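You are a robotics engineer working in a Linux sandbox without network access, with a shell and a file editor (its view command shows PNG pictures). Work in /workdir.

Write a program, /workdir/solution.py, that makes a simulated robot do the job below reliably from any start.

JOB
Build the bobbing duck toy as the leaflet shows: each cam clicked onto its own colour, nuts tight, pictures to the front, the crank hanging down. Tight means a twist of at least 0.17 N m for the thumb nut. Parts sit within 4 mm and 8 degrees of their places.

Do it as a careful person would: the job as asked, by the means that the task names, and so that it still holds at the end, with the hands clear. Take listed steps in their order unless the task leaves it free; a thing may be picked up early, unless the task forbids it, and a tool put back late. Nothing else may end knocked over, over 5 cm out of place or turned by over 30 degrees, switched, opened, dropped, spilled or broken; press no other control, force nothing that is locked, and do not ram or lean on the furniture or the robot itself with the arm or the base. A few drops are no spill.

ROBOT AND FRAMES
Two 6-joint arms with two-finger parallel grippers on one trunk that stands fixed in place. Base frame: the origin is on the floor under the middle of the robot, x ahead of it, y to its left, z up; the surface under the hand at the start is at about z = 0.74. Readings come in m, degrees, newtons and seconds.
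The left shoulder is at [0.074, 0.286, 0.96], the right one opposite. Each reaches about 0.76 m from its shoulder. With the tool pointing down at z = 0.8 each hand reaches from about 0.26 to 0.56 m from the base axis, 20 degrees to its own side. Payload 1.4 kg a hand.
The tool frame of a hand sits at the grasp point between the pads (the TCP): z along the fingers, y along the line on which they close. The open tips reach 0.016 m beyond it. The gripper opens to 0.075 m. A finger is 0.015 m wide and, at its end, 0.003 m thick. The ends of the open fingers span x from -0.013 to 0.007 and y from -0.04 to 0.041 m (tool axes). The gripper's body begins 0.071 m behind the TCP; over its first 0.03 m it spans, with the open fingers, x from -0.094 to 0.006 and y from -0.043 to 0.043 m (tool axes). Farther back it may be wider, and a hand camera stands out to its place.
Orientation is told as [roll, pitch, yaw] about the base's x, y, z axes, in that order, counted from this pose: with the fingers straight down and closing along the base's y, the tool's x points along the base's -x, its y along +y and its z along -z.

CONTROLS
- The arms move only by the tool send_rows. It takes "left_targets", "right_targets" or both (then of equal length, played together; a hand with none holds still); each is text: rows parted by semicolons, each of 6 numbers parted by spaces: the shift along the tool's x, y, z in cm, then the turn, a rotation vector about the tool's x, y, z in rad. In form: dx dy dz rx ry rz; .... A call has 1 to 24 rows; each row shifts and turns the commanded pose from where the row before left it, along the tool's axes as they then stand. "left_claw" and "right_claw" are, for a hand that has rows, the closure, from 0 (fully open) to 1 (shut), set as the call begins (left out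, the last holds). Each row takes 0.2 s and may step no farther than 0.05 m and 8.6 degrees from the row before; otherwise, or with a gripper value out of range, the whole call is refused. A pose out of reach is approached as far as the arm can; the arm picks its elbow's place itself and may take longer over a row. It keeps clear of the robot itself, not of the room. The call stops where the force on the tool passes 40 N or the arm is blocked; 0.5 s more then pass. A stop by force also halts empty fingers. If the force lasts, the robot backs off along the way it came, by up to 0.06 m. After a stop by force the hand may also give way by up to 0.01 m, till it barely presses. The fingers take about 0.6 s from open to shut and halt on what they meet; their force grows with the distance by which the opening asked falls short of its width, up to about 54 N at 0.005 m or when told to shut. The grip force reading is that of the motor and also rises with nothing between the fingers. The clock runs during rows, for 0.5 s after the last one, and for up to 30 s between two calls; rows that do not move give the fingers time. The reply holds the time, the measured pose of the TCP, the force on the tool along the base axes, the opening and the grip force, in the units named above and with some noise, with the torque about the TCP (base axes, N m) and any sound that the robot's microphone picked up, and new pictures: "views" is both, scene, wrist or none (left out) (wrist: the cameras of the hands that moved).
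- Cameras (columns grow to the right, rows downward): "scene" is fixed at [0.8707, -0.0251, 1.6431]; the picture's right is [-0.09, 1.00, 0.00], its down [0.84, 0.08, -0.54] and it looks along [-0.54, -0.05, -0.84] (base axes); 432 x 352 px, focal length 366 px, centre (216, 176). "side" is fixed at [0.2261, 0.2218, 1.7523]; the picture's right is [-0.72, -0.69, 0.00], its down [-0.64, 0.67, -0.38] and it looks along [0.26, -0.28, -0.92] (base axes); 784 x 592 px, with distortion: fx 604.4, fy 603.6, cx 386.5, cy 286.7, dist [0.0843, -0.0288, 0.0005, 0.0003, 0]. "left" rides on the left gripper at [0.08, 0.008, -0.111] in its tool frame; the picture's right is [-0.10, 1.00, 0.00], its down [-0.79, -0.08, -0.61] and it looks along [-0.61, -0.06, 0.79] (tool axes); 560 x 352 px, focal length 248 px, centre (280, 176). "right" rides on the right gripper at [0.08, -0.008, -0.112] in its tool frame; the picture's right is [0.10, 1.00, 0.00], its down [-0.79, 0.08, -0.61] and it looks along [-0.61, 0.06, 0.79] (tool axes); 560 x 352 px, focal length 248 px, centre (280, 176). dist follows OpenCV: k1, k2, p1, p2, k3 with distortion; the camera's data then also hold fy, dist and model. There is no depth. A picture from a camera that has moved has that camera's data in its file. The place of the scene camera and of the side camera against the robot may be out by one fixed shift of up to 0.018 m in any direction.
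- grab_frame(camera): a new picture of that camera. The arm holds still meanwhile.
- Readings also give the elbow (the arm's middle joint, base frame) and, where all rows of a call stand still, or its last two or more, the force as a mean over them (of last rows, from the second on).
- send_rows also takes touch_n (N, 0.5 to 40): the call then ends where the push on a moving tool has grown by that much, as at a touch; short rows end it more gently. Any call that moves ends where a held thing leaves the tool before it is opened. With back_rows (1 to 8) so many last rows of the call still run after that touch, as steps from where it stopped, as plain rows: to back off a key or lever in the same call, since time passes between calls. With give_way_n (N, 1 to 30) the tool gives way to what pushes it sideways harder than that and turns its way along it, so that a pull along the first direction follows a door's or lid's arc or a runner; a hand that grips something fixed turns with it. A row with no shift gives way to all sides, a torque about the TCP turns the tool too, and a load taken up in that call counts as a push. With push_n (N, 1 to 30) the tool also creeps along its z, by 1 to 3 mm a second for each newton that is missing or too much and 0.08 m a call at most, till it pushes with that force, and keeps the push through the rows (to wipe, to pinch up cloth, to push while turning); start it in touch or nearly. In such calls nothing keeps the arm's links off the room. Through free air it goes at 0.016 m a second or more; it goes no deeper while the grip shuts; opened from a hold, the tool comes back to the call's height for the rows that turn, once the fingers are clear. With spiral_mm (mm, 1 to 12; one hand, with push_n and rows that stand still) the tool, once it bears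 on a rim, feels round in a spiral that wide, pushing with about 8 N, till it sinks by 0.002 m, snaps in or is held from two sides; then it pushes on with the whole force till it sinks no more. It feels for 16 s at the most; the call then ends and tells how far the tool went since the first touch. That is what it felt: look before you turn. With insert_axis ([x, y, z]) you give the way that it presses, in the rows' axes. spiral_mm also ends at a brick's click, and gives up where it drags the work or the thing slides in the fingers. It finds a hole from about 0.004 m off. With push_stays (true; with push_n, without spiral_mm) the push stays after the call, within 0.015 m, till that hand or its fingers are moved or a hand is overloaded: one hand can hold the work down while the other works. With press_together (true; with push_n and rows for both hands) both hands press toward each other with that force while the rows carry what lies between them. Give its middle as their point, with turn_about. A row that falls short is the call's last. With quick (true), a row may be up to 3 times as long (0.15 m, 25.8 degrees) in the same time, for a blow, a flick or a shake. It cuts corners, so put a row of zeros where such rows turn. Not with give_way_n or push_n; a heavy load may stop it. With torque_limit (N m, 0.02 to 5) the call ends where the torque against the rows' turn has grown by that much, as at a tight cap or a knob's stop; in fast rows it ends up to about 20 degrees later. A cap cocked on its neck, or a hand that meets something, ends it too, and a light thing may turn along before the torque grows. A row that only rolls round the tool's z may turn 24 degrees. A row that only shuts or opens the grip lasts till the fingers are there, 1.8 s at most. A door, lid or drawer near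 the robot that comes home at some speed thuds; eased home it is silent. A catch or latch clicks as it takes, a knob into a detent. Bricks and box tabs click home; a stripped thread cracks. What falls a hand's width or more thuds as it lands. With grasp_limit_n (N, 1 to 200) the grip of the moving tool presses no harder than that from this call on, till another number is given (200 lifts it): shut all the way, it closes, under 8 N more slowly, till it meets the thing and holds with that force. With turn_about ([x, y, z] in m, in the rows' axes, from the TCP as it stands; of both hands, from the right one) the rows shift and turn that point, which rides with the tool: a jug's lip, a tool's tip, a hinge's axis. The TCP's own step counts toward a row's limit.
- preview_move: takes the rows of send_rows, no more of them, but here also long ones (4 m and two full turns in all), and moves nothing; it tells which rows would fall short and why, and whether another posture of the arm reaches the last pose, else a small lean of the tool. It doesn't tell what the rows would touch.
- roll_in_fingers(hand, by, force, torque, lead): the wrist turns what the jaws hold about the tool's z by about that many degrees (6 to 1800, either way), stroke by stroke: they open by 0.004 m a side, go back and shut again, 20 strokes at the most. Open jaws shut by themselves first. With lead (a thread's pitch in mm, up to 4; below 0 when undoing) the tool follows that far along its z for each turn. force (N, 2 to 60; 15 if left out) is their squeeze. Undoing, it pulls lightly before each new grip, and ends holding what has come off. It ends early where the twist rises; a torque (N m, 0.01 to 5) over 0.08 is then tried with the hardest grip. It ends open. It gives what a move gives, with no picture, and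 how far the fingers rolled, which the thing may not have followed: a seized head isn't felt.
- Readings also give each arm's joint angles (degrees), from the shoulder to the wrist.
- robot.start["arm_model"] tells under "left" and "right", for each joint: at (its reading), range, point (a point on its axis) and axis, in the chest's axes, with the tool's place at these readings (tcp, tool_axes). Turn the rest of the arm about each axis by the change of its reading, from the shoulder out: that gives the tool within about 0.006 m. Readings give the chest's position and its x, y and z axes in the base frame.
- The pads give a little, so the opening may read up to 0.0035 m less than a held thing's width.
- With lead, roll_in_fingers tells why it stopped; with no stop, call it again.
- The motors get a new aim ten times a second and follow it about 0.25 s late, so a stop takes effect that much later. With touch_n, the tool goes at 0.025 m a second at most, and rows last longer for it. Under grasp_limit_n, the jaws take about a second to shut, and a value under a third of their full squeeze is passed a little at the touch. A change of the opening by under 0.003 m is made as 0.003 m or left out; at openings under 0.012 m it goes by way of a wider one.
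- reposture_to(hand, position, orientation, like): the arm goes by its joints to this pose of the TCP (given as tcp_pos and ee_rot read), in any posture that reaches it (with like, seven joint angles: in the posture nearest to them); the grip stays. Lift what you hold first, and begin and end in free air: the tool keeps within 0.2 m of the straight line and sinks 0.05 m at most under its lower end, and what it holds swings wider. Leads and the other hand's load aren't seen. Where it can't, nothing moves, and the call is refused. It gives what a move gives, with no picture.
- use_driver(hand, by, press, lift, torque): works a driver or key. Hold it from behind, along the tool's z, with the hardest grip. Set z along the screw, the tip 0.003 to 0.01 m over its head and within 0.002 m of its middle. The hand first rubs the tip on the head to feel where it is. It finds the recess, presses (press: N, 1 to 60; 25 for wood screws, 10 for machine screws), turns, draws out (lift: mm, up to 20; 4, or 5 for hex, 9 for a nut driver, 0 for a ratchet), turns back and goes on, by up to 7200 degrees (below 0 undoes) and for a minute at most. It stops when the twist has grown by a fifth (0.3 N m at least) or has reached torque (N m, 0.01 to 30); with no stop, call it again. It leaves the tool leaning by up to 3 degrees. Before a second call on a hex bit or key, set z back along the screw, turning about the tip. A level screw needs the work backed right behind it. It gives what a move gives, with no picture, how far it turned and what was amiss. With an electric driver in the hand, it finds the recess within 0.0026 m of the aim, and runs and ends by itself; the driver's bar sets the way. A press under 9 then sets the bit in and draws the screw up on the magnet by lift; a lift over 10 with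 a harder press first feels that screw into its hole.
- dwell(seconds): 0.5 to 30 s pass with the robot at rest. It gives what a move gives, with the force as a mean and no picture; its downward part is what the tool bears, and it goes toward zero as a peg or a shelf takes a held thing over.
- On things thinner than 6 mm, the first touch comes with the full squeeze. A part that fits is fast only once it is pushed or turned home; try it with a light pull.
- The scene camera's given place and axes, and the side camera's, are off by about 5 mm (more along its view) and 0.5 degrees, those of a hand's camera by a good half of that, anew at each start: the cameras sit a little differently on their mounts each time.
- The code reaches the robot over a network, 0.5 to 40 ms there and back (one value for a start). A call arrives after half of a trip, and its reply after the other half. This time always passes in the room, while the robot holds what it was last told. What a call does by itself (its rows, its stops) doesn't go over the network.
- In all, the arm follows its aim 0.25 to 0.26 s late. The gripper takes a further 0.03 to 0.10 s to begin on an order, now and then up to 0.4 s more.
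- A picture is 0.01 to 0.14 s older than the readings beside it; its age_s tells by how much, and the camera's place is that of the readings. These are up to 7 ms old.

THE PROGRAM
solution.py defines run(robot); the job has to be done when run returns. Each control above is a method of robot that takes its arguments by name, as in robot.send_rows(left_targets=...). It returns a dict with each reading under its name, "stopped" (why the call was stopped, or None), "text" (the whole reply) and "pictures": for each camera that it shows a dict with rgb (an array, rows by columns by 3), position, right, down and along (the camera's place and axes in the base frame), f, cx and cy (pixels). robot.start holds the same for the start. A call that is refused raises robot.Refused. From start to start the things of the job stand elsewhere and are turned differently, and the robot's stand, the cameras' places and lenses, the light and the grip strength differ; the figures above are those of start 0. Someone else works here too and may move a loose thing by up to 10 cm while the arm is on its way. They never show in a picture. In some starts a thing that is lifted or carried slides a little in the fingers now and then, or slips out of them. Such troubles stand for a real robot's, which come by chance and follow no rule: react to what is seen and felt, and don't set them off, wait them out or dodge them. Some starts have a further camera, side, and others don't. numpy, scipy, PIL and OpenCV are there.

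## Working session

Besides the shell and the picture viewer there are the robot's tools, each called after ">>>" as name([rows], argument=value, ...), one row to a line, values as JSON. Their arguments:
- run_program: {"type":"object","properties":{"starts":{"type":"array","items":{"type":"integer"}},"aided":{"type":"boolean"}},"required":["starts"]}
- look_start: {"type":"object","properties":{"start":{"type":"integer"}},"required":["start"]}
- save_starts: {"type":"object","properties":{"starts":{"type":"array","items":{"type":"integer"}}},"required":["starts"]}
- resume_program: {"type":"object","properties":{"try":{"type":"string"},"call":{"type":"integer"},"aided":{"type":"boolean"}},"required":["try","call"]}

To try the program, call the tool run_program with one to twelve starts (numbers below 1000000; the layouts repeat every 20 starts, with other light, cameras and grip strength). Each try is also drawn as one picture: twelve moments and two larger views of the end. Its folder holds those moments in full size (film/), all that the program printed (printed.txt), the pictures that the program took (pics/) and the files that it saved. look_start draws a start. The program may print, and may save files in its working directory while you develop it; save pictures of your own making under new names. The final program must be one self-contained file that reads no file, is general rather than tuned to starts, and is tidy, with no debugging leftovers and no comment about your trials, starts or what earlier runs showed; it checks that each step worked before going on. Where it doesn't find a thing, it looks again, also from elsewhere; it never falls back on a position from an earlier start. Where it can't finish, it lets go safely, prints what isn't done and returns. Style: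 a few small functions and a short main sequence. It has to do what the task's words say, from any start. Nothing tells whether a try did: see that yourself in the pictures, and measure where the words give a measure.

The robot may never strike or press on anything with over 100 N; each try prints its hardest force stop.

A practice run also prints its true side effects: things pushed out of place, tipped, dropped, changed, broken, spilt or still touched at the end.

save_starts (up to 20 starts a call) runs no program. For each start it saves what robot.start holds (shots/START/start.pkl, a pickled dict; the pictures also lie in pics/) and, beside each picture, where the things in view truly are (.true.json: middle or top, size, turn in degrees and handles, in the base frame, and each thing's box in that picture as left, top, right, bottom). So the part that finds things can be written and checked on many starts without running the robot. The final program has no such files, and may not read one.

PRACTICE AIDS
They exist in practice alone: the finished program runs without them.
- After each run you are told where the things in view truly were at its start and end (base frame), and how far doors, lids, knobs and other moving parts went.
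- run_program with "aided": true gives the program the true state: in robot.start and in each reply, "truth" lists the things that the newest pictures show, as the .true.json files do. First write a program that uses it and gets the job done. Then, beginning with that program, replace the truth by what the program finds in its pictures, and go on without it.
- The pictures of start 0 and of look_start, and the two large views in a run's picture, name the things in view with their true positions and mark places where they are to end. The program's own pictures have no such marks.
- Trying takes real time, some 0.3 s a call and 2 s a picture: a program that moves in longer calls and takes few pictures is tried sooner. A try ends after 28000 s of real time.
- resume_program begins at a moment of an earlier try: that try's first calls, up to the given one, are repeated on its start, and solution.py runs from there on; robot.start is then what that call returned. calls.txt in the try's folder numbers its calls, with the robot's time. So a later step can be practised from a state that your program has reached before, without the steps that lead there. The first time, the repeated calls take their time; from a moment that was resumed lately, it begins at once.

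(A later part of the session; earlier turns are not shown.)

```bash
cd /workdir && cat src/35_search.py src/40_kinematics.py src/45_hand.py
```

```text
# -------------------------------------------------------------------- search

TABLE_X, TABLE_Y = (-215, 215), (-500, 500)


def tint(rgb):
    logs = np.log(np.asarray(rgb, np.float32) + 15)
    return (logs - logs[..., 1:2] * (1, 0.7, 1)).astype(np.float32)


@functools.lru_cache(maxsize=None)
def shades(paint):
    """The tints that a paint shows from shadow to glare."""
    glares = (0, 30, 60, 100, 150) if paint == "brass" else (0, 20)
    return cKDTree([tint(np.minimum(np.multiply(PAINTS[paint], light) + glare, 255))
                    for light in np.geomspace(0.35, 1.7, 16) for glare in glares])


def photo_tints(drawing):
    """The tint of each pixel, less the colour cast that the mat shows."""
    tints = tint(cv2.GaussianBlur(drawing.photo.rgb, None, 0.8))
    mat = (drawing.paints == "mat")[drawing.face]
    return tints - (np.median(tints[mat], axis=0) - tint(PAINTS["mat"])) * (1, 0, 1) if mat.sum() > 3000 else tints


def oddness(drawing, tints, wanted):
    """How unlike the drawn paint each of the wanted pixels looks."""
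    odd = np.zeros((HEIGHT, WIDTH))
    for paint in set(drawing.paints):
        mask = (drawing.paints == paint)[drawing.face] & wanted
        odd[mask] = shades(paint).query(tints[mask])[0]
    return odd


def likeness(drawing, body):
    """The share of a body's pixels that have the colour that is drawn there."""
    inside = cv2.erode(drawing.mask(body.name).astype(np.uint8), np.ones((3, 3))) > 0
    return (oddness(drawing, photo_tints(drawing), inside)[inside] < 0.2).sum() / (inside.sum() + 1)


def unexplained(drawing, shape, wanted):
    """The wanted pixels that the drawing does not explain, and those of them that have one of a shape's paints."""
    tints = photo_tints(drawing)
    odd = oddness(drawing, tints, wanted)
    mask = cv2.morphologyEx((odd > 0.16).astype(np.uint8), cv2.MORPH_OPEN, np.ones((4, 4))) > 0
    own = np.zeros_like(mask)
    own[mask] = np.min([shades(paint).query(tints[mask])[0] for paint in set(shape.paints) - {"hole"}], axis=0) < 0.15
    return mask, own


@functools.lru_cache(maxsize=None)
def resting_poses(shape):
    """The ways in which a shape can lie on a level top, with its middle over the origin."""
    poses, points = [], cloud_of(shape)
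    for rotation in [np.eye(3), turn(X, 180)] + [turn(axis, sign * 90) for axis in (X, Y) for sign in (1, -1)]:
        turned = points @ rotation.T
        middle, lowest = turned.mean(0), turned[:, 2].min()
        feet = turned[turned[:, 2] < lowest + 0.005 * np.linalg.norm(np.ptp(points, axis=0)), :2] - middle[:2]
        if min(feet.max(0).min(), -feet.min(0).max()) > 0.11 * (middle[2] - lowest):
            poses.append(pose(-np.r_[middle[:2], lowest], rotation))
    return poses


def silhouette(photo, shape, place, scale):
    """The shape's outline in a scaled photo, as a small picture with a border, and where its corner lies."""
    pixels = photo.project(apply(place, shape.corners)).clip(-WIDTH, 2 * WIDTH) * scale
    corner = np.floor(pixels.min(0)).astype(int) - 3
    picture = np.zeros(np.ceil(pixels.max(0) - corner + 4).astype(int)[::-1], np.uint8)
    spots = np.round((pixels - corner) * 16).astype(np.int32)
    for loops in shape.loops:
        cv2.fillPoly(picture, [spots[loop] for loop in loops], 1, shift=4)
    return picture, corner


def match_blob(drawing, shape, evidence, blob, level):
    """Scores and poses in which a shape, resting at a level, would cover a blob best."""
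    photo, size = drawing.photo, np.linalg.norm(np.ptp(shape.corners, axis=0))
    left, top, width, height = blob
    centre = np.array([left + width / 2, top + height / 2])
    scale = min(1.0, 45 * np.linalg.norm(photo.on_level(centre, level) - photo.pose[:3, 3]) / (size * photo.focal))
    border = 160
    small = np.pad(cv2.resize(evidence, None, fx=scale, fy=scale, interpolation=cv2.INTER_AREA), border)
    reach = int(min(max(width, height) * scale / 2 + 4, 40))
    matches = []
    for rest, yaw in itertools.product(resting_poses(shape), range(0, 360, 10)):
        middle = level + apply(rest, shape.corners)[:, 2].max() / 2
        place = pose((*photo.on_level(centre, middle)[:2], level), turn(Z, yaw)) @ rest
        picture, corner = silhouette(photo, shape, place, scale)
        template = (1.4 * picture - 0.4 * cv2.dilate(picture, np.ones((5, 5)))).astype(np.float32)
        u, v = (corner + border - reach).clip(0)
        window = small[v:v + len(picture) + 2 * reach, u:u + picture.shape[1] + 2 * reach]
        if min(np.subtract(window.shape, picture.shape)) >= 0:
            _, score, _, spot = cv2.minMaxLoc(cv2.matchTemplate(window, template, cv2.TM_CCORR))
            shift = photo.on_level(centre + (np.add(spot, (u, v)) - border - corner) / scale, middle) - photo.on_level(centre, middle)
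            matches.append((score / scale ** 2, shifted(place, shift)))
    return sorted(matches, key=lambda match: -match[0])


def sightings(drawing, shape):
    """For each patch of the shape's colours that the drawing does not explain: the likeliest poses."""
    photo = drawing.photo
    hidden = cv2.dilate((drawing.paints == "finger")[drawing.face].astype(np.uint8), np.ones((9, 9))) > 0
    mask, own = unexplained(drawing, shape, ~hidden)
    evidence = np.where(hidden, 0, 1.6 * mask + 0.4 * own - 1).astype(np.float32)
    near_own = cv2.dilate(cv2.morphologyEx(own.astype(np.uint8), cv2.MORPH_OPEN, np.ones((3, 3))), np.ones((9, 9)))
    _, _, boxes, centres = cv2.connectedComponentsWithStats(near_own * mask)
    smallest = np.prod(np.sort(np.ptp(shape.corners, axis=0))[:2])
    for box, centre in sorted(zip(boxes[1:], centres[1:]), key=lambda pair: -pair[0][4]):
        nearness = drawing.nearness[int(centre[1]), int(centre[0])]
        ground = apply(photo.pose, photo.rays(centre) / nearness) if nearness > 0 else photo.on_level(centre, -3)
        distance = apply(inverse(photo.pose), ground)[2]
        on_table = TABLE_X[0] < ground[0] < TABLE_X[1] and TABLE_Y[0] < ground[1] < TABLE_Y[1] and distance > 0
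        if on_table and box[4] * (distance / photo.focal) ** 2 > 0.35 * smallest:
            matches = []
            for level in {round(ground[2]), 0} if ground[2] > 1 else {round(ground[2])}:
                matches += match_blob(drawing, shape, evidence, box[:4], level)
            yield distinct(shape, sorted(matches, key=lambda match: -match[0]))


def distinct(shape, matches, count=4):
    """The best few poses that differ in where they put the shape's surface."""
    kept, trees = [], []
    for score, place in matches[:40]:
        points = apply(place, cloud_of(shape))
        if score > 0.6 * matches[0][0] > 0 and len(kept) < count and all(tree.query(points)[0].max() > 4 for tree in trees):
            kept.append((score, place))
            trees.append(cKDTree(points))
    return kept
# ---------------------------------------------------------------- kinematics

POINTING_DOWN = np.diag([-1.0, 1.0, -1.0])
UPPER_ARM, FOREARM, FOREARM_BEND = 264.0, np.hypot(245, 60), np.arctan2(60, 245)
WRIST_LINK, WRIST_IN_TOOL = 74.1, np.array([-44.0, 0.0, -166.2])
LOWER_LIMITS = np.radians([-140, -85, 34, -85, -85, -115])
UPPER_LIMITS = np.radians([140, 115, 172, 85, 85, 115])
ROW_UNITS, ROW_RESOLUTION = np.repeat([10.0, 1.0], 3), np.repeat([100, 10000], 3)
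SIDE = {"left": 1, "right": -1}


def arm_root(hand):
    return np.array([60.0, 300.0 * SIDE[hand], 960.0])


def forward(hand, joints):
    """The tool's pose in the base frame, and its six-by-six Jacobian."""
    links = ((0, 0, 0), (20, 0, 0), (0, 0, UPPER_ARM), (245, 0, 60), (0, 0, -WRIST_LINK), (0, 0, 0))
    angles = joints - np.radians([0, 0, 90, 90, 0, 0])
    frame, points, axes = pose(arm_root(hand)), [], []
    for link, axis, angle in zip(links, (Z, Y, Y, Y, X, Z), angles):
        frame = frame @ pose(link, turn(axis, np.degrees(angle)))
        points.append(frame[:3, 3])
        axes.append(frame[:3, :3] @ axis)
    tool = frame @ pose(rotation=POINTING_DOWN) @ pose(-WRIST_IN_TOOL)
    return tool, np.r_[np.cross(axes, tool[:3, 3] - points).T, np.transpose(axes)]


def joints_for(hand, tool):
    """The joint angles for one pose of the tool or for many; a stretched elbow where it is out of reach."""
    axes = tool[..., :3, :3]
    x, y, z = (axes @ WRIST_IN_TOOL + tool[..., :3, 3] - arm_root(hand)).T
    swing = np.arctan2(y, x)
    first, second, third = np.swapaxes((axes @ POINTING_DOWN).T, 0, 1)
    ahead, aside = np.cos(swing) * first + np.sin(swing) * second, np.cos(swing) * second - np.sin(swing) * first
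    pitch, lean, roll = np.arctan2(ahead[2], third[2]), -np.arcsin(aside[2].clip(-1, 1)), np.arctan2(aside[0], aside[1])
    out, up = np.hypot(x, y) - 20 + WRIST_LINK * np.sin(pitch), z + WRIST_LINK * np.cos(pitch)
    bend = np.arccos(np.clip((out ** 2 + up ** 2 - UPPER_ARM ** 2 - FOREARM ** 2) / (2 * UPPER_ARM * FOREARM), -1, 1))
    shoulder = np.arctan2(out, up) - np.arctan2(FOREARM * np.sin(bend), UPPER_ARM + FOREARM * np.cos(bend))
    elbow = bend + FOREARM_BEND
    return np.array([swing, shoulder, elbow, pitch + np.pi - shoulder - elbow, lean, roll]).T


def joint_leeway(joints):
    """How many degrees the joint nearest to its limit has left; those of an opening elbow count for little."""
    return np.degrees(np.minimum((joints - LOWER_LIMITS) * (1, 1, 0.3, 1, 1, 1), UPPER_LIMITS - joints).min(-1))


def raised(hand, joints, height):
    """Joint angles that hold the tool higher, and otherwise as nearly the same as their limits allow."""
    target = shifted(forward(hand, joints)[0], height * Z)
    exact = joints_for(hand, target)
    joints = exact.clip(LOWER_LIMITS, UPPER_LIMITS)
    weights = np.array([0.2, 0.2, 1, 60, 60, 60])
    for _ in range(0 if joint_leeway(exact) >= 0 else 5):
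        place, jacobian = forward(hand, joints)
        miss = np.r_[target[:3, 3] - place[:3, 3], rotvec(target[:3, :3] @ place[:3, :3].T)]
        joints = joints + lsq_linear(np.r_[jacobian * weights[:, None], 10 * np.eye(6)], np.r_[miss * weights, np.zeros(6)],
                                     (LOWER_LIMITS - joints, UPPER_LIMITS - joints), "bvls").x
    return joints


def read_joints(hand, reply):
    """The joint angles, from all the readings that tell of them."""
    side = SIDE[hand]
    told = np.radians(np.delete(reply[f"{hand}_joint angles"], 2) - np.array([0, 0, 0, 0, 90, 0]))
    joints = told * [-side, 1, 1, 1, side, side]
    tool, jacobian = forward(hand, joints)
    rotation = Rotation.from_euler("xyz", reply[f"{hand}_ee_rot"], degrees=True).as_matrix() @ POINTING_DOWN
    miss = np.r_[np.multiply(reply[f"{hand}_tcp_pos"], 1000) - tool[:3, 3], rotvec(rotation @ tool[:3, :3].T)]
    weights = np.r_[np.full(3, 1 / 0.1), np.full(3, 1 / 0.001)]
    rows = np.r_[jacobian * weights[:, None], np.eye(6) / 0.001]
    return joints + np.linalg.lstsq(rows, np.r_[miss * weights, np.zeros(6)], rcond=None)[0]


def rows_text(command, poses):
    """The rows that lead the commanded pose through the poses, and the pose that they leave it in."""
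    rows = []
    for place in poses:
        digits = difference(command, place) / ROW_UNITS * ROW_RESOLUTION
        step = np.round(digits) * (np.abs(digits).max() > 1) / ROW_RESOLUTION
        command = nudged(command, step * ROW_UNITS)
        rows.append(" ".join(f"{value:.4f}" for value in step))
    return "; ".join(rows), command


def joint_steps(start, end, degrees=3.0):
    count = int(np.degrees(np.linalg.norm((end - start) * (1, 1, 1, 0.8, 0.6, 0.5))) / degrees) + 1
    return list(np.linspace(start, end, count + 1)[1:])


def row_share(hand, start, end):
    """How much of a row's length it takes to get from some joint angles to others."""
    step = difference(forward(hand, start)[0], forward(hand, end)[0])
    return max(np.linalg.norm(step[:3]) / 42, np.degrees(np.linalg.norm(step[3:])) / 7.5)


def thinned(hand, path, corners):
    """The path without its start, in rows of a fair length that keep its corners."""
    rows = [path[0]]
    for i, joints in enumerate(path[1:], 1):
        if row_share(hand, rows[-1], joints) > 0.5 or i in corners or i == len(path) - 1:
            rows += [joints] * (1 + (i in corners))
    return rows[1:]
# --------------------------------------------------------------------- hands

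FRICTION_BAND = np.radians([0.3, 0.62, 0.36, 0.24, 0.26, 0.24])
BACKLASH = np.radians([0.1, 0, 0, 0, 0.03, 0])
FLEX = np.array([0.05, 0.05, 0.05, 0.09, 0.09, 0.09])
STIFFNESS = 1000 * np.array([80, 80, 80, 10, 10, 10])
STILL = np.radians(0.02)


class Calibration:
    """A Kalman filter for the errors of both arms' joint readings and for where the kit lies."""

    def __init__(self):
        self.offsets = {side: np.zeros(6) for side in SIDE}
        self.kit = pose((400, 0, MAT_HEIGHT))
        self.spread = np.diag(np.square(np.r_[np.full(12, np.radians(1.6)), 25, 25, 2, np.radians(3)]))
        self.columns = {"left": np.arange(6), "right": np.arange(6, 12)}

    def tool(self, side, joints):
        return inverse(self.kit) @ forward(side, joints + self.offsets[side])[0]

    def joints(self, side, tool):
        return joints_for(side, self.kit @ tool) - self.offsets[side]

    def slopes(self, side, joints):
        """How the tool's pose, in its own axes, changes with each of the unknowns."""
        place, jacobian = forward(side, joints + self.offsets[side])
        tool = inverse(self.kit) @ place
        slopes = np.zeros((6, 16))
        slopes[:, self.columns[side]] = np.kron(np.eye(2), place[:3, :3].T) @ jacobian
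        by_kit = np.r_[np.c_[np.eye(3), np.cross(Z, tool[:3, 3])], np.c_[np.zeros((3, 3)), Z]]
        slopes[:, 12:] = -np.kron(np.eye(2), tool[:3, :3].T) @ by_kit
        return slopes

    def tool_spread(self, side, joints):
        slopes = self.slopes(side, joints)
        return slopes @ self.spread @ slopes.T

    def moved(self, side, change):
        columns = self.columns[side]
        self.spread[columns, columns] += np.radians(0.2) ** 2 * min(np.linalg.norm(change), 1) + np.radians(0.015) ** 2

    def update(self, side, joints, tool, doubt):
        spread = self.tool_spread(side, joints)
        gain = self.spread @ self.slopes(side, joints).T @ inverse(spread)
        step = gain @ difference(self.tool(side, joints), tool)
        self.spread = self.spread - gain @ (spread - doubt) @ gain.T
        self.kit = nudged(self.kit, np.r_[step[12:15], 0, 0, step[15]])
        for name, columns in self.columns.items():
            self.offsets[name] = self.offsets[name] + step[columns]
        self.offsets[side] = joints_for(side, self.kit @ tool) - joints


def between(start, end, count):
    """Poses at even steps along the straight way from one pose to another."""
    step = difference(start, end)
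    return [nudged(start, step * part) for part in np.arange(1, count + 1) / count]


class Hand:
    """One arm: it moves its tool through the kit frame, allowing for the friction of its joints."""

    def __init__(self, robot, side, calibration):
        self.robot, self.side, self.calibration = robot, side, calibration
        self.sag = np.zeros(6)
        self.held, self.grasp, self.first_grasp, self.heard = None, None, None, ""
        self.joints = read_joints(side, robot.start)
        self.read(robot.start)
        picture = robot.start["pictures"][side]
        axes = Rotation.from_matrix(np.c_[picture["right"], picture["down"], picture["along"]]).as_matrix()
        self.mount = inverse(forward(side, self.joints)[0]) @ pose(np.multiply(picture["position"], 1000), axes)
        self.mount_spread = covariance(2.5, 0.2)
        self.take_up_command()

    def read(self, reply, aim=None):
        motors = read_joints(self.side, reply)
        if aim is not None:
            strain = aim - self.sag - motors
            motors = motors - FLEX * (strain - strain.clip(-FRICTION_BAND, FRICTION_BAND))
        joints = np.clip(self.joints, motors - BACKLASH, motors + BACKLASH)
        self.calibration.moved(self.side, joints - self.joints)
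        self.joints, self.width = joints, 1000 * reply[f"{self.side}_gripper_width"]
        self.reply = reply
        self.heard += "".join(line for line in reply["text"].splitlines() if line.startswith("heard"))
        if self.held:
            self.held.pose = self.tool() @ inverse(self.grasp)

    def tool(self):
        return self.calibration.tool(self.side, self.joints)

    def joints_at(self, tool):
        return self.calibration.joints(self.side, tool)

    def leeway(self, tool):
        return joint_leeway(self.joints_at(tool))

    def allowed(self, tool, points):
        """Whether the robot, going by its own readings, sees points of the hand clear of its stand."""
        x, _, z = apply(forward(self.side, self.joints_at(tool) + self.sag)[0], points).T
        return not ((x < SHELF_FRONT + 6) & (z < SHELF_TOP + 3)).any()

    def take_up_command(self):
        """Sets the commanded pose to the one that holds the arm where it is."""
        self.aim = self.joints + self.sag
        self.command = forward(self.side, self.aim)[0]
        angles = Rotation.from_matrix(self.command[:3, :3] @ POINTING_DOWN).as_euler("xyz", degrees=True)
        self.read(self.robot.reposture_to(hand=self.side, position=list(self.command[:3, 3] / 1000), orientation=list(angles)))

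    def send(self, aims, **options):
        """Plays joint aims as rows; false if the robot stopped on the way."""
        aims = [part for a, b in zip([self.aim, *aims], aims) for part in np.linspace(a, b, int(row_share(self.side, a, b)) + 2)[1:]]
        for first in range(0, len(aims), 24):
            rows, command = rows_text(self.command, [forward(self.side, aim)[0] for aim in aims[first:first + 24]])
            reply = self.robot.send_rows(**{f"{self.side}_targets": rows}, **options)
            if reply["stopped"] or "out of reach" in reply["text"]:
                self.read(reply)
                self.take_up_command()
                return False
            self.read(reply, aims[:first + 24][-1])
            self.command = command
        self.aim = aims[-1]
        return True

    def lead(self, change, share=1.0):
        """How far ahead of the joints the aim has to be to keep them moving that way."""
        return self.sag + share * FRICTION_BAND * np.sign(change) * (np.abs(change) > STILL)

    def follow(self, path, **options):
        changes = np.diff([self.joints, *path], axis=0)
        aims = [self.joints + self.lead(changes[0], 0.6)] if len(path) > 1 else []
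        return self.send(aims + [joints + self.lead(change) for joints, change in zip(path, changes)], **options)

    def line(self, target, step=15.0, **options):
        shift, angle = np.linalg.norm(difference(self.tool(), target).reshape(2, 3), axis=1)
        count = int(max(shift / step, np.degrees(angle) / min(step, 6))) + 1
        return self.follow([self.joints_at(tool) for tool in between(self.tool(), target, count)], **options)

    def miss(self, target, tip):
        """How far the tool is from a target: at a point that it carries, and in degrees."""
        tool = self.tool()
        return apply(target, tip) - apply(tool, tip), np.degrees(rotvec(target[:3, :3] @ tool[:3, :3].T))

    def jacobian(self, tip):
        """How a point that the tool carries moves and turns with each joint, in the kit's axes."""
        place, jacobian = forward(self.side, self.joints + self.calibration.offsets[self.side])
        jacobian[:3] += np.cross(jacobian[3:].T, place[:3, :3] @ tip).T
        return np.kron(np.eye(2), self.calibration.kit[:3, :3].T) @ jacobian

    def strain(self, force, tip):
        """How far the aim has to lie beyond the joints for a point to push with a force."""
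        return self.jacobian(tip)[:3].T @ force * (1 + FLEX) / STIFFNESS

    def push(self, target, force, tip, **options):
        """Aims at a target, and so far beyond it that a point would push there with a force."""
        aim = self.joints_at(target) + self.sag + self.strain(force, tip)
        return self.send(list(np.linspace(self.aim, aim, 4)[1:]), **options)

    def relax(self):
        self.send([self.joints + self.sag])

    def settle(self, target, tip=PAD, within=0.9, tries=6):
        """Closes in on a target in free air, and learns meanwhile how far the arm sags."""
        for _ in range(tries):
            shift, angles = self.miss(target, tip)
            if np.linalg.norm(shift * (1, 1, 0.5)) < within and np.linalg.norm(angles) < 0.6 * within:
                return True
            before, wanted = self.joints, self.joints_at(target)
            change = (wanted - before) * (np.abs(wanted - before) > 0.3 * FRICTION_BAND)
            self.follow([before + change])
            self.sag += 0.35 * (before + change - self.joints).clip(-FRICTION_BAND, FRICTION_BAND) * (change != 0)
        return False

    def cloud(self):
        """Points all over the gripper and what it holds."""
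        points = gripper_cloud(round(self.width))
        return np.r_[points, apply(inverse(self.grasp), cloud_of(self.held.shape))] if self.held else points

    def set_opening(self, opening, **options):
        self.send([self.joints + self.sag] * 3, **{f"{self.side}_claw": float(np.clip(1 - opening / FULL_OPENING, 0, 1))}, **options)

    def hold(self, part, planned):
        """Notes how a part sits between the shut fingers: as it was seen, but squared up and centred by the pads."""
        step = difference(planned @ pose(PAD), inverse(part.pose) @ self.tool() @ pose(PAD)) * (1, 0, 1, 0, 1, 0)
        self.held, self.grasp = part, nudged(planned @ pose(PAD), step) @ pose(-PAD)
        self.first_grasp, self.held_width = self.grasp, self.width

    def bodies(self):
        tool = self.tool()
        fingers = [Body(f"finger {self.side} {sign}", shape, tool @ pose(sign * self.width / 2 * Y)) for sign, shape in FINGERS.items()]
        return [Body(f"palm {self.side}", PALM, tool), *fingers]
```

```bash
cd /workdir && cat src/50_planning.py src/60_bench.py src/65_plans.py
```

```text
# ------------------------------------------------------------------ planning

MAP_CORNER, MAP_SIZE = np.array([-400, -600]), (800, 1200)
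MARGINS = (0, 1, 2, 3, 5, 7, 10, 14)
ROOMY = MARGINS[-1]
WAYS_OUT = [Z] + [turn(Z, heading) @ turn(Y, lean) @ Z for lean in (25, 50) for heading in range(0, 360, 45)]


@functools.lru_cache(maxsize=None)
def gripper_cloud(opening):
    fingers = [cloud_of(FINGERS[side]) + side * opening / 2 * Y for side in FINGERS]
    return np.concatenate(fingers + [PALM.cloud(7), WRIST.cloud(9)])


def upward_faces(bodies):
    """The faces that look up, from the lowest to the highest: height, outline on the map and paint."""
    faces = []
    for body in bodies:
        corners = apply(body.pose, body.shape.corners)
        for i in np.flatnonzero(body.shape.normals @ body.pose[2, :3] > 0.05):
            loop = corners[body.shape.loops[i][0]]
            outline = np.round((loop[:, :2] - MAP_CORNER)[:, ::-1] * 16).astype(np.int32)
            faces.append((loop[:, 2].max(), outline, body.shape.paints[i]))
    return sorted(faces, key=lambda face: face[0])


class Relief:
    """The height of whatever stands on the table, to keep a hand that comes from above clear of it."""

    def __init__(self, bodies):
        heights = np.zeros(MAP_SIZE, np.float32)
        for height, outline, _ in upward_faces(bodies):
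            cv2.fillPoly(heights, [outline], float(height), shift=4)
        self.layers = {margin: cv2.dilate(heights, cv2.getStructuringElement(cv2.MORPH_ELLIPSE, (2 * margin + 1,) * 2))
                       + margin for margin in MARGINS}

    def cells(self, points):
        return np.ravel_multi_index(np.round(points[:, :2] - MAP_CORNER).astype(int).T, MAP_SIZE, mode="clip")

    def shortfall(self, points, margin):
        """How much higher the points would have to be to keep that margin."""
        return (self.layers[margin].take(self.cells(points)) - points[:, 2]).max()

    def clearance(self, points):
        if points[:, 2].min() < 0:
            return -1
        cells = self.cells(points)
        return max(itertools.takewhile(lambda margin: (self.layers[margin].take(cells) <= points[:, 2]).all(), MARGINS), default=-1)
# --------------------------------------------------------------------- bench

ON_THE_MAT = covariance((1.5, 1.5, 0.1), (0.05, 0.05, 0.6))
RESTING = covariance((1.5, 1.5, 0.1), (0.25, 0.25, 3))
DISTURBED = covariance((5, 5, 1.5), (4, 4, 10))
HELD = covariance((0.5, 0.15, 0.5), (0.4, 0.8, 0.4))
ROLLED = covariance(0, (0, 1.5, 0))
SLIPPED = covariance((3, 0.3, 3), (0.7, 8, 0.7))
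LOST = covariance(8, (3.5, 3.5, 2))


class Trouble(Exception):
    """A step did not work out."""


def greenness(rgb):
    rgb = np.asarray(rgb, np.float32)
    return np.clip(np.log((rgb[..., 1] + 10) / (rgb[..., 0] + 10)) / 0.2, -1, 1)


def upper_hull(heights):
    """The lowest curve that bends only downwards and lies over all the heights."""
    index = np.arange(len(heights))
    hull = np.array(heights, float)
    for i, j in itertools.combinations(index, 2):
        hull[i:j + 1] = np.maximum(hull[i:j + 1], np.interp(index[i:j + 1], (i, j), (heights[i], heights[j])))
    return hull


class Bench:
    """The two hands and what is known of the things before them."""

    def __init__(self, robot):
        self.calibration = Calibration()
        self.hands = [Hand(robot, side, self.calibration) for side in SIDE]
        self.mat = Body("mat", Shape().box(np.mean(MAT_X), 0, np.ptp(MAT_X), np.ptp(MAT_Y), -3, 0, "mat"), np.eye(4))
        self.racks = Body("racks", racks_shape(), np.eye(4))
        self.leaflet = Body("leaflet", Shape().box(300, 0, 180, 500, 0, 80, "card").box(315, 0, 150, 500, 80, 320, "card"), np.eye(4))
        self.base = Body("base", base_shape(), np.eye(4))
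        self.parts = kit_parts(self.base)

    def bodies(self):
        return [self.mat, self.racks, self.base] + [part for part in self.parts if part.pose is not None]

    def relief(self, *without):
        shelf = Body("shelf", shelf_shape(), inverse(self.calibration.kit))
        return Relief([body for body in self.bodies() + [self.leaflet, shelf] if body not in without])

    def mounted(self):
        return [part for part in self.parts if part.mounted]

    def riders(self, body):
        return [rider for part in self.mounted() if part.parent is body for rider in (part, *self.riders(part))]

    def move(self, body, place):
        change = place @ inverse(body.pose)
        for mover in (body, *self.riders(body)):
            mover.pose = change @ mover.pose

    def turn_shaft(self, shaft, degrees):
        self.move(shaft, pose(shaft.pose[:3, 3], self.base.pose[:3, :3] @ turn(Y, degrees)))

    # Looking

    def photo(self, hand):
        hand.send([hand.aim], views="wrist")
        return Photo(hand.reply["pictures"][hand.side], hand.tool() @ hand.mount)

    def fit_mount(self, hand, photo):
        """Finds from the fingers in a photo how the camera sits on the hand."""
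        gripper = hand.bodies()
        before, guess = photo.pose, Guess(photo, hand.mount_spread)
        if View(photo, self.bodies() + gripper).fit([guess], gripper[1:], 0.6, 3):
            hand.mount, hand.mount_spread = hand.mount @ inverse(before) @ photo.pose, guess.doubt * 4
        photo.pose = hand.tool() @ hand.mount

    def orient(self, hand, photo, lost=False):
        """Finds from a photo where the hand and the toy are, searching ever more widely."""
        gripper = hand.bodies()
        view = View(photo, self.bodies() + gripper)
        riders = [photo, *gripper[1:]] + ([hand.held] if hand.held else [])
        near = self.calibration.tool_spread(hand.side, hand.joints)
        far = about(pose(hand.tool()[2, 3] * Z), LOST)
        for tool_spread, base_spread, tries in ((near, ON_THE_MAT, 2), (near, 100 * ON_THE_MAT, 4), (far, ON_THE_MAT, 12))[2 * lost:]:
            tool = Guess(gripper[0], tool_spread, riders)
            if view.fit([tool, Guess(self.base, base_spread, self.mounted())], [self.mat, self.racks, self.base], 0.72, tries):
                self.calibration.update(hand.side, hand.joints, gripper[0].pose, tool.doubt)
                return view
        raise Trouble(f"the {hand.side} camera does not make out the kit")

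    def look(self, hand):
        view = self.orient(hand, self.photo(hand))
        if hand.held:
            self.check_grasp(hand, view)
        return view

    def check_grasp(self, hand, view):
        """Finds the held part between the fingers, where it may have slid."""
        part, pads = hand.held, hand.first_grasp @ pose(PAD)
        part.pose = hand.tool() @ inverse(hand.first_grasp)
        guess = Guess(part, about(pads, HELD) + ROLLED * (part.kind in ("cam", "shaft")))
        if not view.fit([guess], [part], 0.6) or guess.surprise() > 6:
            part.pose = hand.tool() @ inverse(hand.first_grasp)
            if not view.fit([Guess(part, about(pads, SLIPPED))], [part], 0.6, 8):
                raise Trouble(f"the {part.name} is not seen between the fingers")
            hand.first_grasp = inverse(part.pose) @ hand.tool()
        hand.grasp = inverse(part.pose) @ hand.tool()

    def confirm(self, view, part, *spreads):
        """Fits a part to a view; false if it is not about where it was thought to be."""
        for spread in spreads or (level(part, RESTING), level(part, DISTURBED)):
            guess = Guess(part, spread, self.riders(part))
            before = guess.state()
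            if view.fit([guess], [part], 0.6, 3) and likeness(view.drawing, part) > 0.4:
                return True
            guess.restore(before)
        return False

    def find_turn(self, view, shaft):
        """Finds how far the shaft has turned in its bearings, by the edges that turn with it."""
        angles, scores = np.arange(-42, 43, 3), []
        for angle in angles:
            self.turn_shaft(shaft, angle)
            view.redraw()
            sets = [Edges(view.drawing, body, 1, 1.5) for body in (shaft, *self.riders(shaft))]
            response = np.concatenate([edges.response[np.abs(edges.slopes(shaft.pose)[:, 4]) > 3, 2] for edges in sets])
            scores.append((response / (response + 15) - 0.3).sum() - abs(angle) / 20)
        weights = np.exp((scores - np.max(scores)) / 1.5) * (np.abs(angles - angles[np.argmax(scores)]) < 7)
        angle = np.average(angles, weights=weights)
        self.turn_shaft(shaft, angle)
        return angle

    def search(self, view, part):
        """Looks all over a view for a part; what lay where it was thought to be is forgotten if it is found."""
        before = part.pose
        view.bodies = [body for body in view.bodies if body is not part]
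        view.redraw()
        candidates = [place for matches in sightings(view.drawing, part.shape) for _, place in matches]
        view.bodies.append(part)
        best = 0, before
        for part.pose in candidates:
            if view.fit([Guess(part, level(part, 4 * RESTING))], [part], 0.65) and likeness(view.drawing, part) > 0.5:
                best = max(best, (view.share(part) + 0.05 * (part.pose[2, 2] > 0.9), part.pose), key=lambda pair: pair[0])
        part.pose = best[1]
        view.bodies = [body for body in view.bodies if body.pose is not None]
        view.redraw()
        return best[0] > 0

    def match_mat(self, hand, photo):
        """Moves a photo's pose over the table to where the green of the mat matches best."""
        cell = 4
        spots = np.moveaxis(np.mgrid[-400:400:cell, -600:600:cell, 0:1], 0, -1)[:, :, 0]
        pixels = photo.project(spots)
        seen = (apply(inverse(photo.pose), spots)[..., 2] > NEAR) & (np.abs(pixels - photo.centre) < photo.centre).all(-1)
        ground = greenness(photo.colours(pixels)) * seen * (Drawing(photo, hand.bodies()).face_at(pixels) == 0)
        plan = np.full(MAP_SIZE, -1, np.float32)
        for _, outline, paint in upward_faces(self.bodies()):
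            cv2.fillPoly(plan, [outline], float(greenness(PAINTS[paint])), shift=4)
        plan = plan[::cell, ::cell]
        plan[np.abs(spots[..., 0] + 10) > 200] = plan[np.abs(spots[..., 1]) > 430] = 0
        padded = np.pad(ground.astype(np.float32), 60)
        matches = []
        for yaw in range(-30, 31, 2):
            turned = cv2.warpAffine(plan, cv2.getRotationMatrix2D((150, 100), yaw, 1), plan.shape[::-1])
            _, score, _, (j, i) = cv2.minMaxLoc(cv2.matchTemplate(padded, turned, cv2.TM_CCORR))
            matches.append((score, (i - 60) * cell, (j - 60) * cell, yaw))
        _, x, y, yaw = max(matches)
        return pose((x, y, 0), turn(Z, yaw))

    def find_kit(self, hand):
        """Finds the kit in this hand's camera, from one place after another."""
        for x, y in ((320, 150), (300, 60), (340, 250), (280, 200)):
            place = pose((x, y * SIDE[hand.side], 950), turn(Y, -8) @ POINTING_DOWN)
            hand.follow(joint_steps(hand.joints, joints_for(hand.side, place)))
            photo = self.photo(hand)
            self.fit_mount(hand, photo)
            tool = inverse(self.match_mat(hand, photo)) @ hand.tool()
            self.calibration.update(hand.side, hand.joints, tool, self.calibration.tool_spread(hand.side, hand.joints) * 0.9)
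            photo.pose = hand.tool() @ hand.mount
            with contextlib.suppress(Trouble):
                return self.orient(hand, photo, lost=True)
        raise Trouble("the kit was not found")

    # Moving

    def way_out(self, hand, tool, relief):
        """The nearest pose with room all round, along a straight way that never gets tighter."""
        points = apply(tool, hand.cloud())
        first = relief.clearance(points)
        best, shift = (first, 0), np.zeros(3)
        for direction in WAYS_OUT:
            room = first
            for distance in range(5, 200, 5):
                cost = distance * (1 if direction is Z else 1.6)
                before, room = room, relief.clearance(points + distance * direction)
                if (ROOMY, -cost) <= best or room < before or hand.leeway(shifted(tool, distance * direction)) < -1:
                    break
                if (room, -cost) > best:
                    best, shift = (room, -cost), distance * direction
        return shifted(tool, shift)

    def way_over(self, hand, start, end, relief):
        """Joint angles that lead up from the start, over everything in between, and down to the end."""
        route = [start] + joint_steps(start, end, 1.5)
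        lifts = np.zeros(len(route))
        for _ in range(6):
            path = [raised(hand.side, joints, lift) for joints, lift in zip(route, lifts)]
            short = [relief.shortfall(apply(self.calibration.tool(hand.side, joints), hand.cloud()), ROOMY) for joints in path]
            if max(short) < 1:
                break
            lifts = upper_hull(lifts + np.maximum(short, 0))
        rise, sink = ([raised(hand.side, route[k], lift) for lift in np.arange(0, lifts[k], 15)] for k in (0, -1))
        return rise + path + sink[::-1], (len(rise), len(rise) + len(path) - 1)

    def travel(self, hand, joints, relief):
        """Moves out of where the hand is, and over everything to the joint angles."""
        out = self.way_out(hand, hand.tool(), relief)
        leaving = [hand.joints] + [hand.joints_at(tool) for tool in between(hand.tool(), out, 8)]
        path, corners = self.way_over(hand, leaving[-1], joints, relief)
        corners = [len(leaving) + i for i in (0, *corners)]
        if not hand.follow(thinned(hand.side, leaving + path, corners)):
            raise Trouble(f"the {hand.side} arm was stopped: {hand.reply['stopped'] or 'out of reach'}")

    def come_near(self, hand, target):
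        """Brings a hand to the nearest roomy place by a target, and tells where that lies from the target."""
        for other in self.hands:
            if other is not hand:
                self.park(other)
        relief = self.relief(hand.held)
        roomy = self.way_out(hand, target, relief)
        self.travel(hand, hand.joints_at(roomy), relief)
        return (roomy - target)[:3, 3]

    def park(self, hand):
        rest = joints_for(hand.side, pose((300, 420 * SIDE[hand.side], 990), turn(Y, -10) @ POINTING_DOWN))
        if np.abs(hand.joints - rest).max() > 0.1:
            self.travel(hand, rest, self.relief(hand.held))
# --------------------------------------------------------------------- plans

SPARE_OPENING, PARTING = 14.0, 5.0
ANGLES = range(-180, 180, 10)
SPOTS = ((-90, -165), (60, -165), (110, 15), (-135, 0), (-140, 160), (0, 150), (-100, -280), (30, -280))


class Place:
    """Where a part is to be put: a pose that rides on a body, and how far the part slides in there."""

    def __init__(self, body, offset, depth):
        self.body, self.offset, self.depth = body, offset, depth

    def pose(self, height=0.0, aside=(0, 0)):
        return self.body.pose @ pose((*aside, height)) @ self.offset

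    def height(self, part):
        return (inverse(self.body.pose) @ part.pose)[2, 3] - self.offset[2, 3]


def tilted(point, degrees):
    return pose(point, turn(Y, degrees)) @ pose(np.negative(point))


def goals(part):
    """The places that are right for a part. Cards before the toy are only set in, leaning away from it."""
    if part.kind in ("bulrush", "frog"):
        return [Place(part.parent, part.goal @ pose(8 * Z) @ tilted(-TAB * Z, -5.5), TAB - 8)]
    return [Place(part.parent, inverse(part.parent.goal) @ part.goal @ symmetry, part.depth) for symmetry in part.symmetries]


class Plan:
    """One way to carry a part: the hand, its pose on the part as it shuts and as it holds, the width, and the place."""

    def __init__(self, hand, approach, grasp, width, place):
        self.hand, self.approach, self.grasp, self.width, self.place = hand, approach, grasp, width, place


class Planner:
    """Rates all the ways in which either hand can hold a part, and finds a way for it to its goal."""

    def __init__(self, bench, part):
        self.bench, self.part = bench, part
        self.surroundings = bench.relief(part)
        grasps = []
        for (rank, (point, closing, width)), sign, shallow in itertools.product(enumerate(part.grips), (1, -1), (0, 3.5)):
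            across = sign * np.array(closing, float)
            for angle in ANGLES:
                along = turn(across, angle) @ (across * across[2] - Z)
                along /= np.linalg.norm(along)
                grasp = pose(point, np.c_[np.cross(across, along), across, along]) @ pose(-PAD - shallow * Z)
                grasps.append((grasp, width, (2 if part.kind != "nut" else 0) * min(rank, 3) + 1.5 * shallow))
        self.grasps, self.widths, self.costs = (np.array(column) for column in zip(*grasps))

    def rate(self, place, spare, rise, wanted=True):
        """For each hand and grasp, how much reach and room there is with the part in a pose; nought for none."""
        tools = place @ self.grasps
        leeway = np.min([[hand.leeway(shifted(tools, lift * Z)) for hand in self.bench.hands] for lift in (0, rise)], axis=0)
        possible = (leeway > 0) & (tools[:, 2, 2] < -0.45) & wanted
        room = np.zeros(possible.shape)
        for i in np.flatnonzero(possible.any(0)):
            points = gripper_cloud(round(min(self.widths[i] + spare, FULL_OPENING)))
            room[:, i] = self.surroundings.clearance(apply(tools[i], points))
            if room[0, i] >= 1 and (self.bench.calibration.kit @ tools[i])[0, 3] < SHELF_FRONT + 200:
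                room[:, i] *= [hand.allowed(tools[i], points) for hand in self.bench.hands]
        lean = np.degrees(np.arccos(-tools[:, 2, 2].clip(-1, 1)))
        return (20 + leeway.clip(0, 8) + 1.5 * room.clip(0, 5) - 0.06 * lean - self.costs) * (possible & (room >= 1))

    def rate_taking(self, place):
        return self.rate(place, SPARE_OPENING, 25)

    def rate_putting(self, place):
        upright = self.grasps[:, 2, 2] < -0.999 if self.part.kind == "nut" else True
        return self.rate(place.pose(), PARTING, place.depth + 8, upright)

    def rate_dropping(self, place):
        """As for putting, but a stout part may also be let go leaning by one step of the grasps' angles."""
        ratings = self.rate_putting(place).reshape(2, -1, len(ANGLES))
        leaning = np.maximum(np.roll(ratings, 1, 2), np.roll(ratings, -1, 2)) * 0.5 * (self.part.kind in ("cam", "duck"))
        return np.maximum(ratings, leaning).reshape(2, -1)

    def stops(self):
        """The places where the part could be put down to take it anew."""
        for spot, rest, yaw in itertools.product(SPOTS, resting_poses(self.part.shape), range(0, 360, 30)):
            place = Place(self.bench.mat, pose((*spot, 0), turn(Z, yaw)) @ rest, 0)
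            if self.surroundings.clearance(apply(place.pose(20), cloud_of(self.part.shape)) * (1, 1, 0) + 14 * Z) >= ROOMY:
                yield place

    def plan(self):
        """The first move of the shortest way to the goal."""
        skews = [tilted(10 * Z, degrees) for degrees in ((0, 5, 10) if self.part.kind == "deck" else (0,))]
        starts = np.array([self.rate_taking(self.part.pose @ skew) * 0.85 ** i for i, skew in enumerate(skews)])
        start = starts.max(0)
        ends = [(place, self.rate_putting(place)) for place in goals(self.part)]
        stops = None
        for _ in range(4):
            ratings = np.array([np.minimum(start, rating) * (1 + 0.001 * (start + rating)) for _, rating in ends])
            if ratings.max() > 0:
                end, hand, i = np.unravel_index(ratings.argmax(), ratings.shape)
                approach = skews[starts[:, hand, i].argmax()] @ self.grasps[i]
                return Plan(self.bench.hands[hand], approach, self.grasps[i], self.widths[i], ends[end][0])
            if stops is None:
                stops = [(place, self.rate_taking(place.pose()), self.rate_dropping(place)) for place in self.stops()]
            if not stops:
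                break
            onward = np.max([rating for _, rating in ends], axis=0)
            ends = [(place, np.minimum(putting, np.minimum(taking, onward).max())) for place, taking, putting in stops]
        raise Trouble(f"no way was found to carry the {self.part.name}")
```

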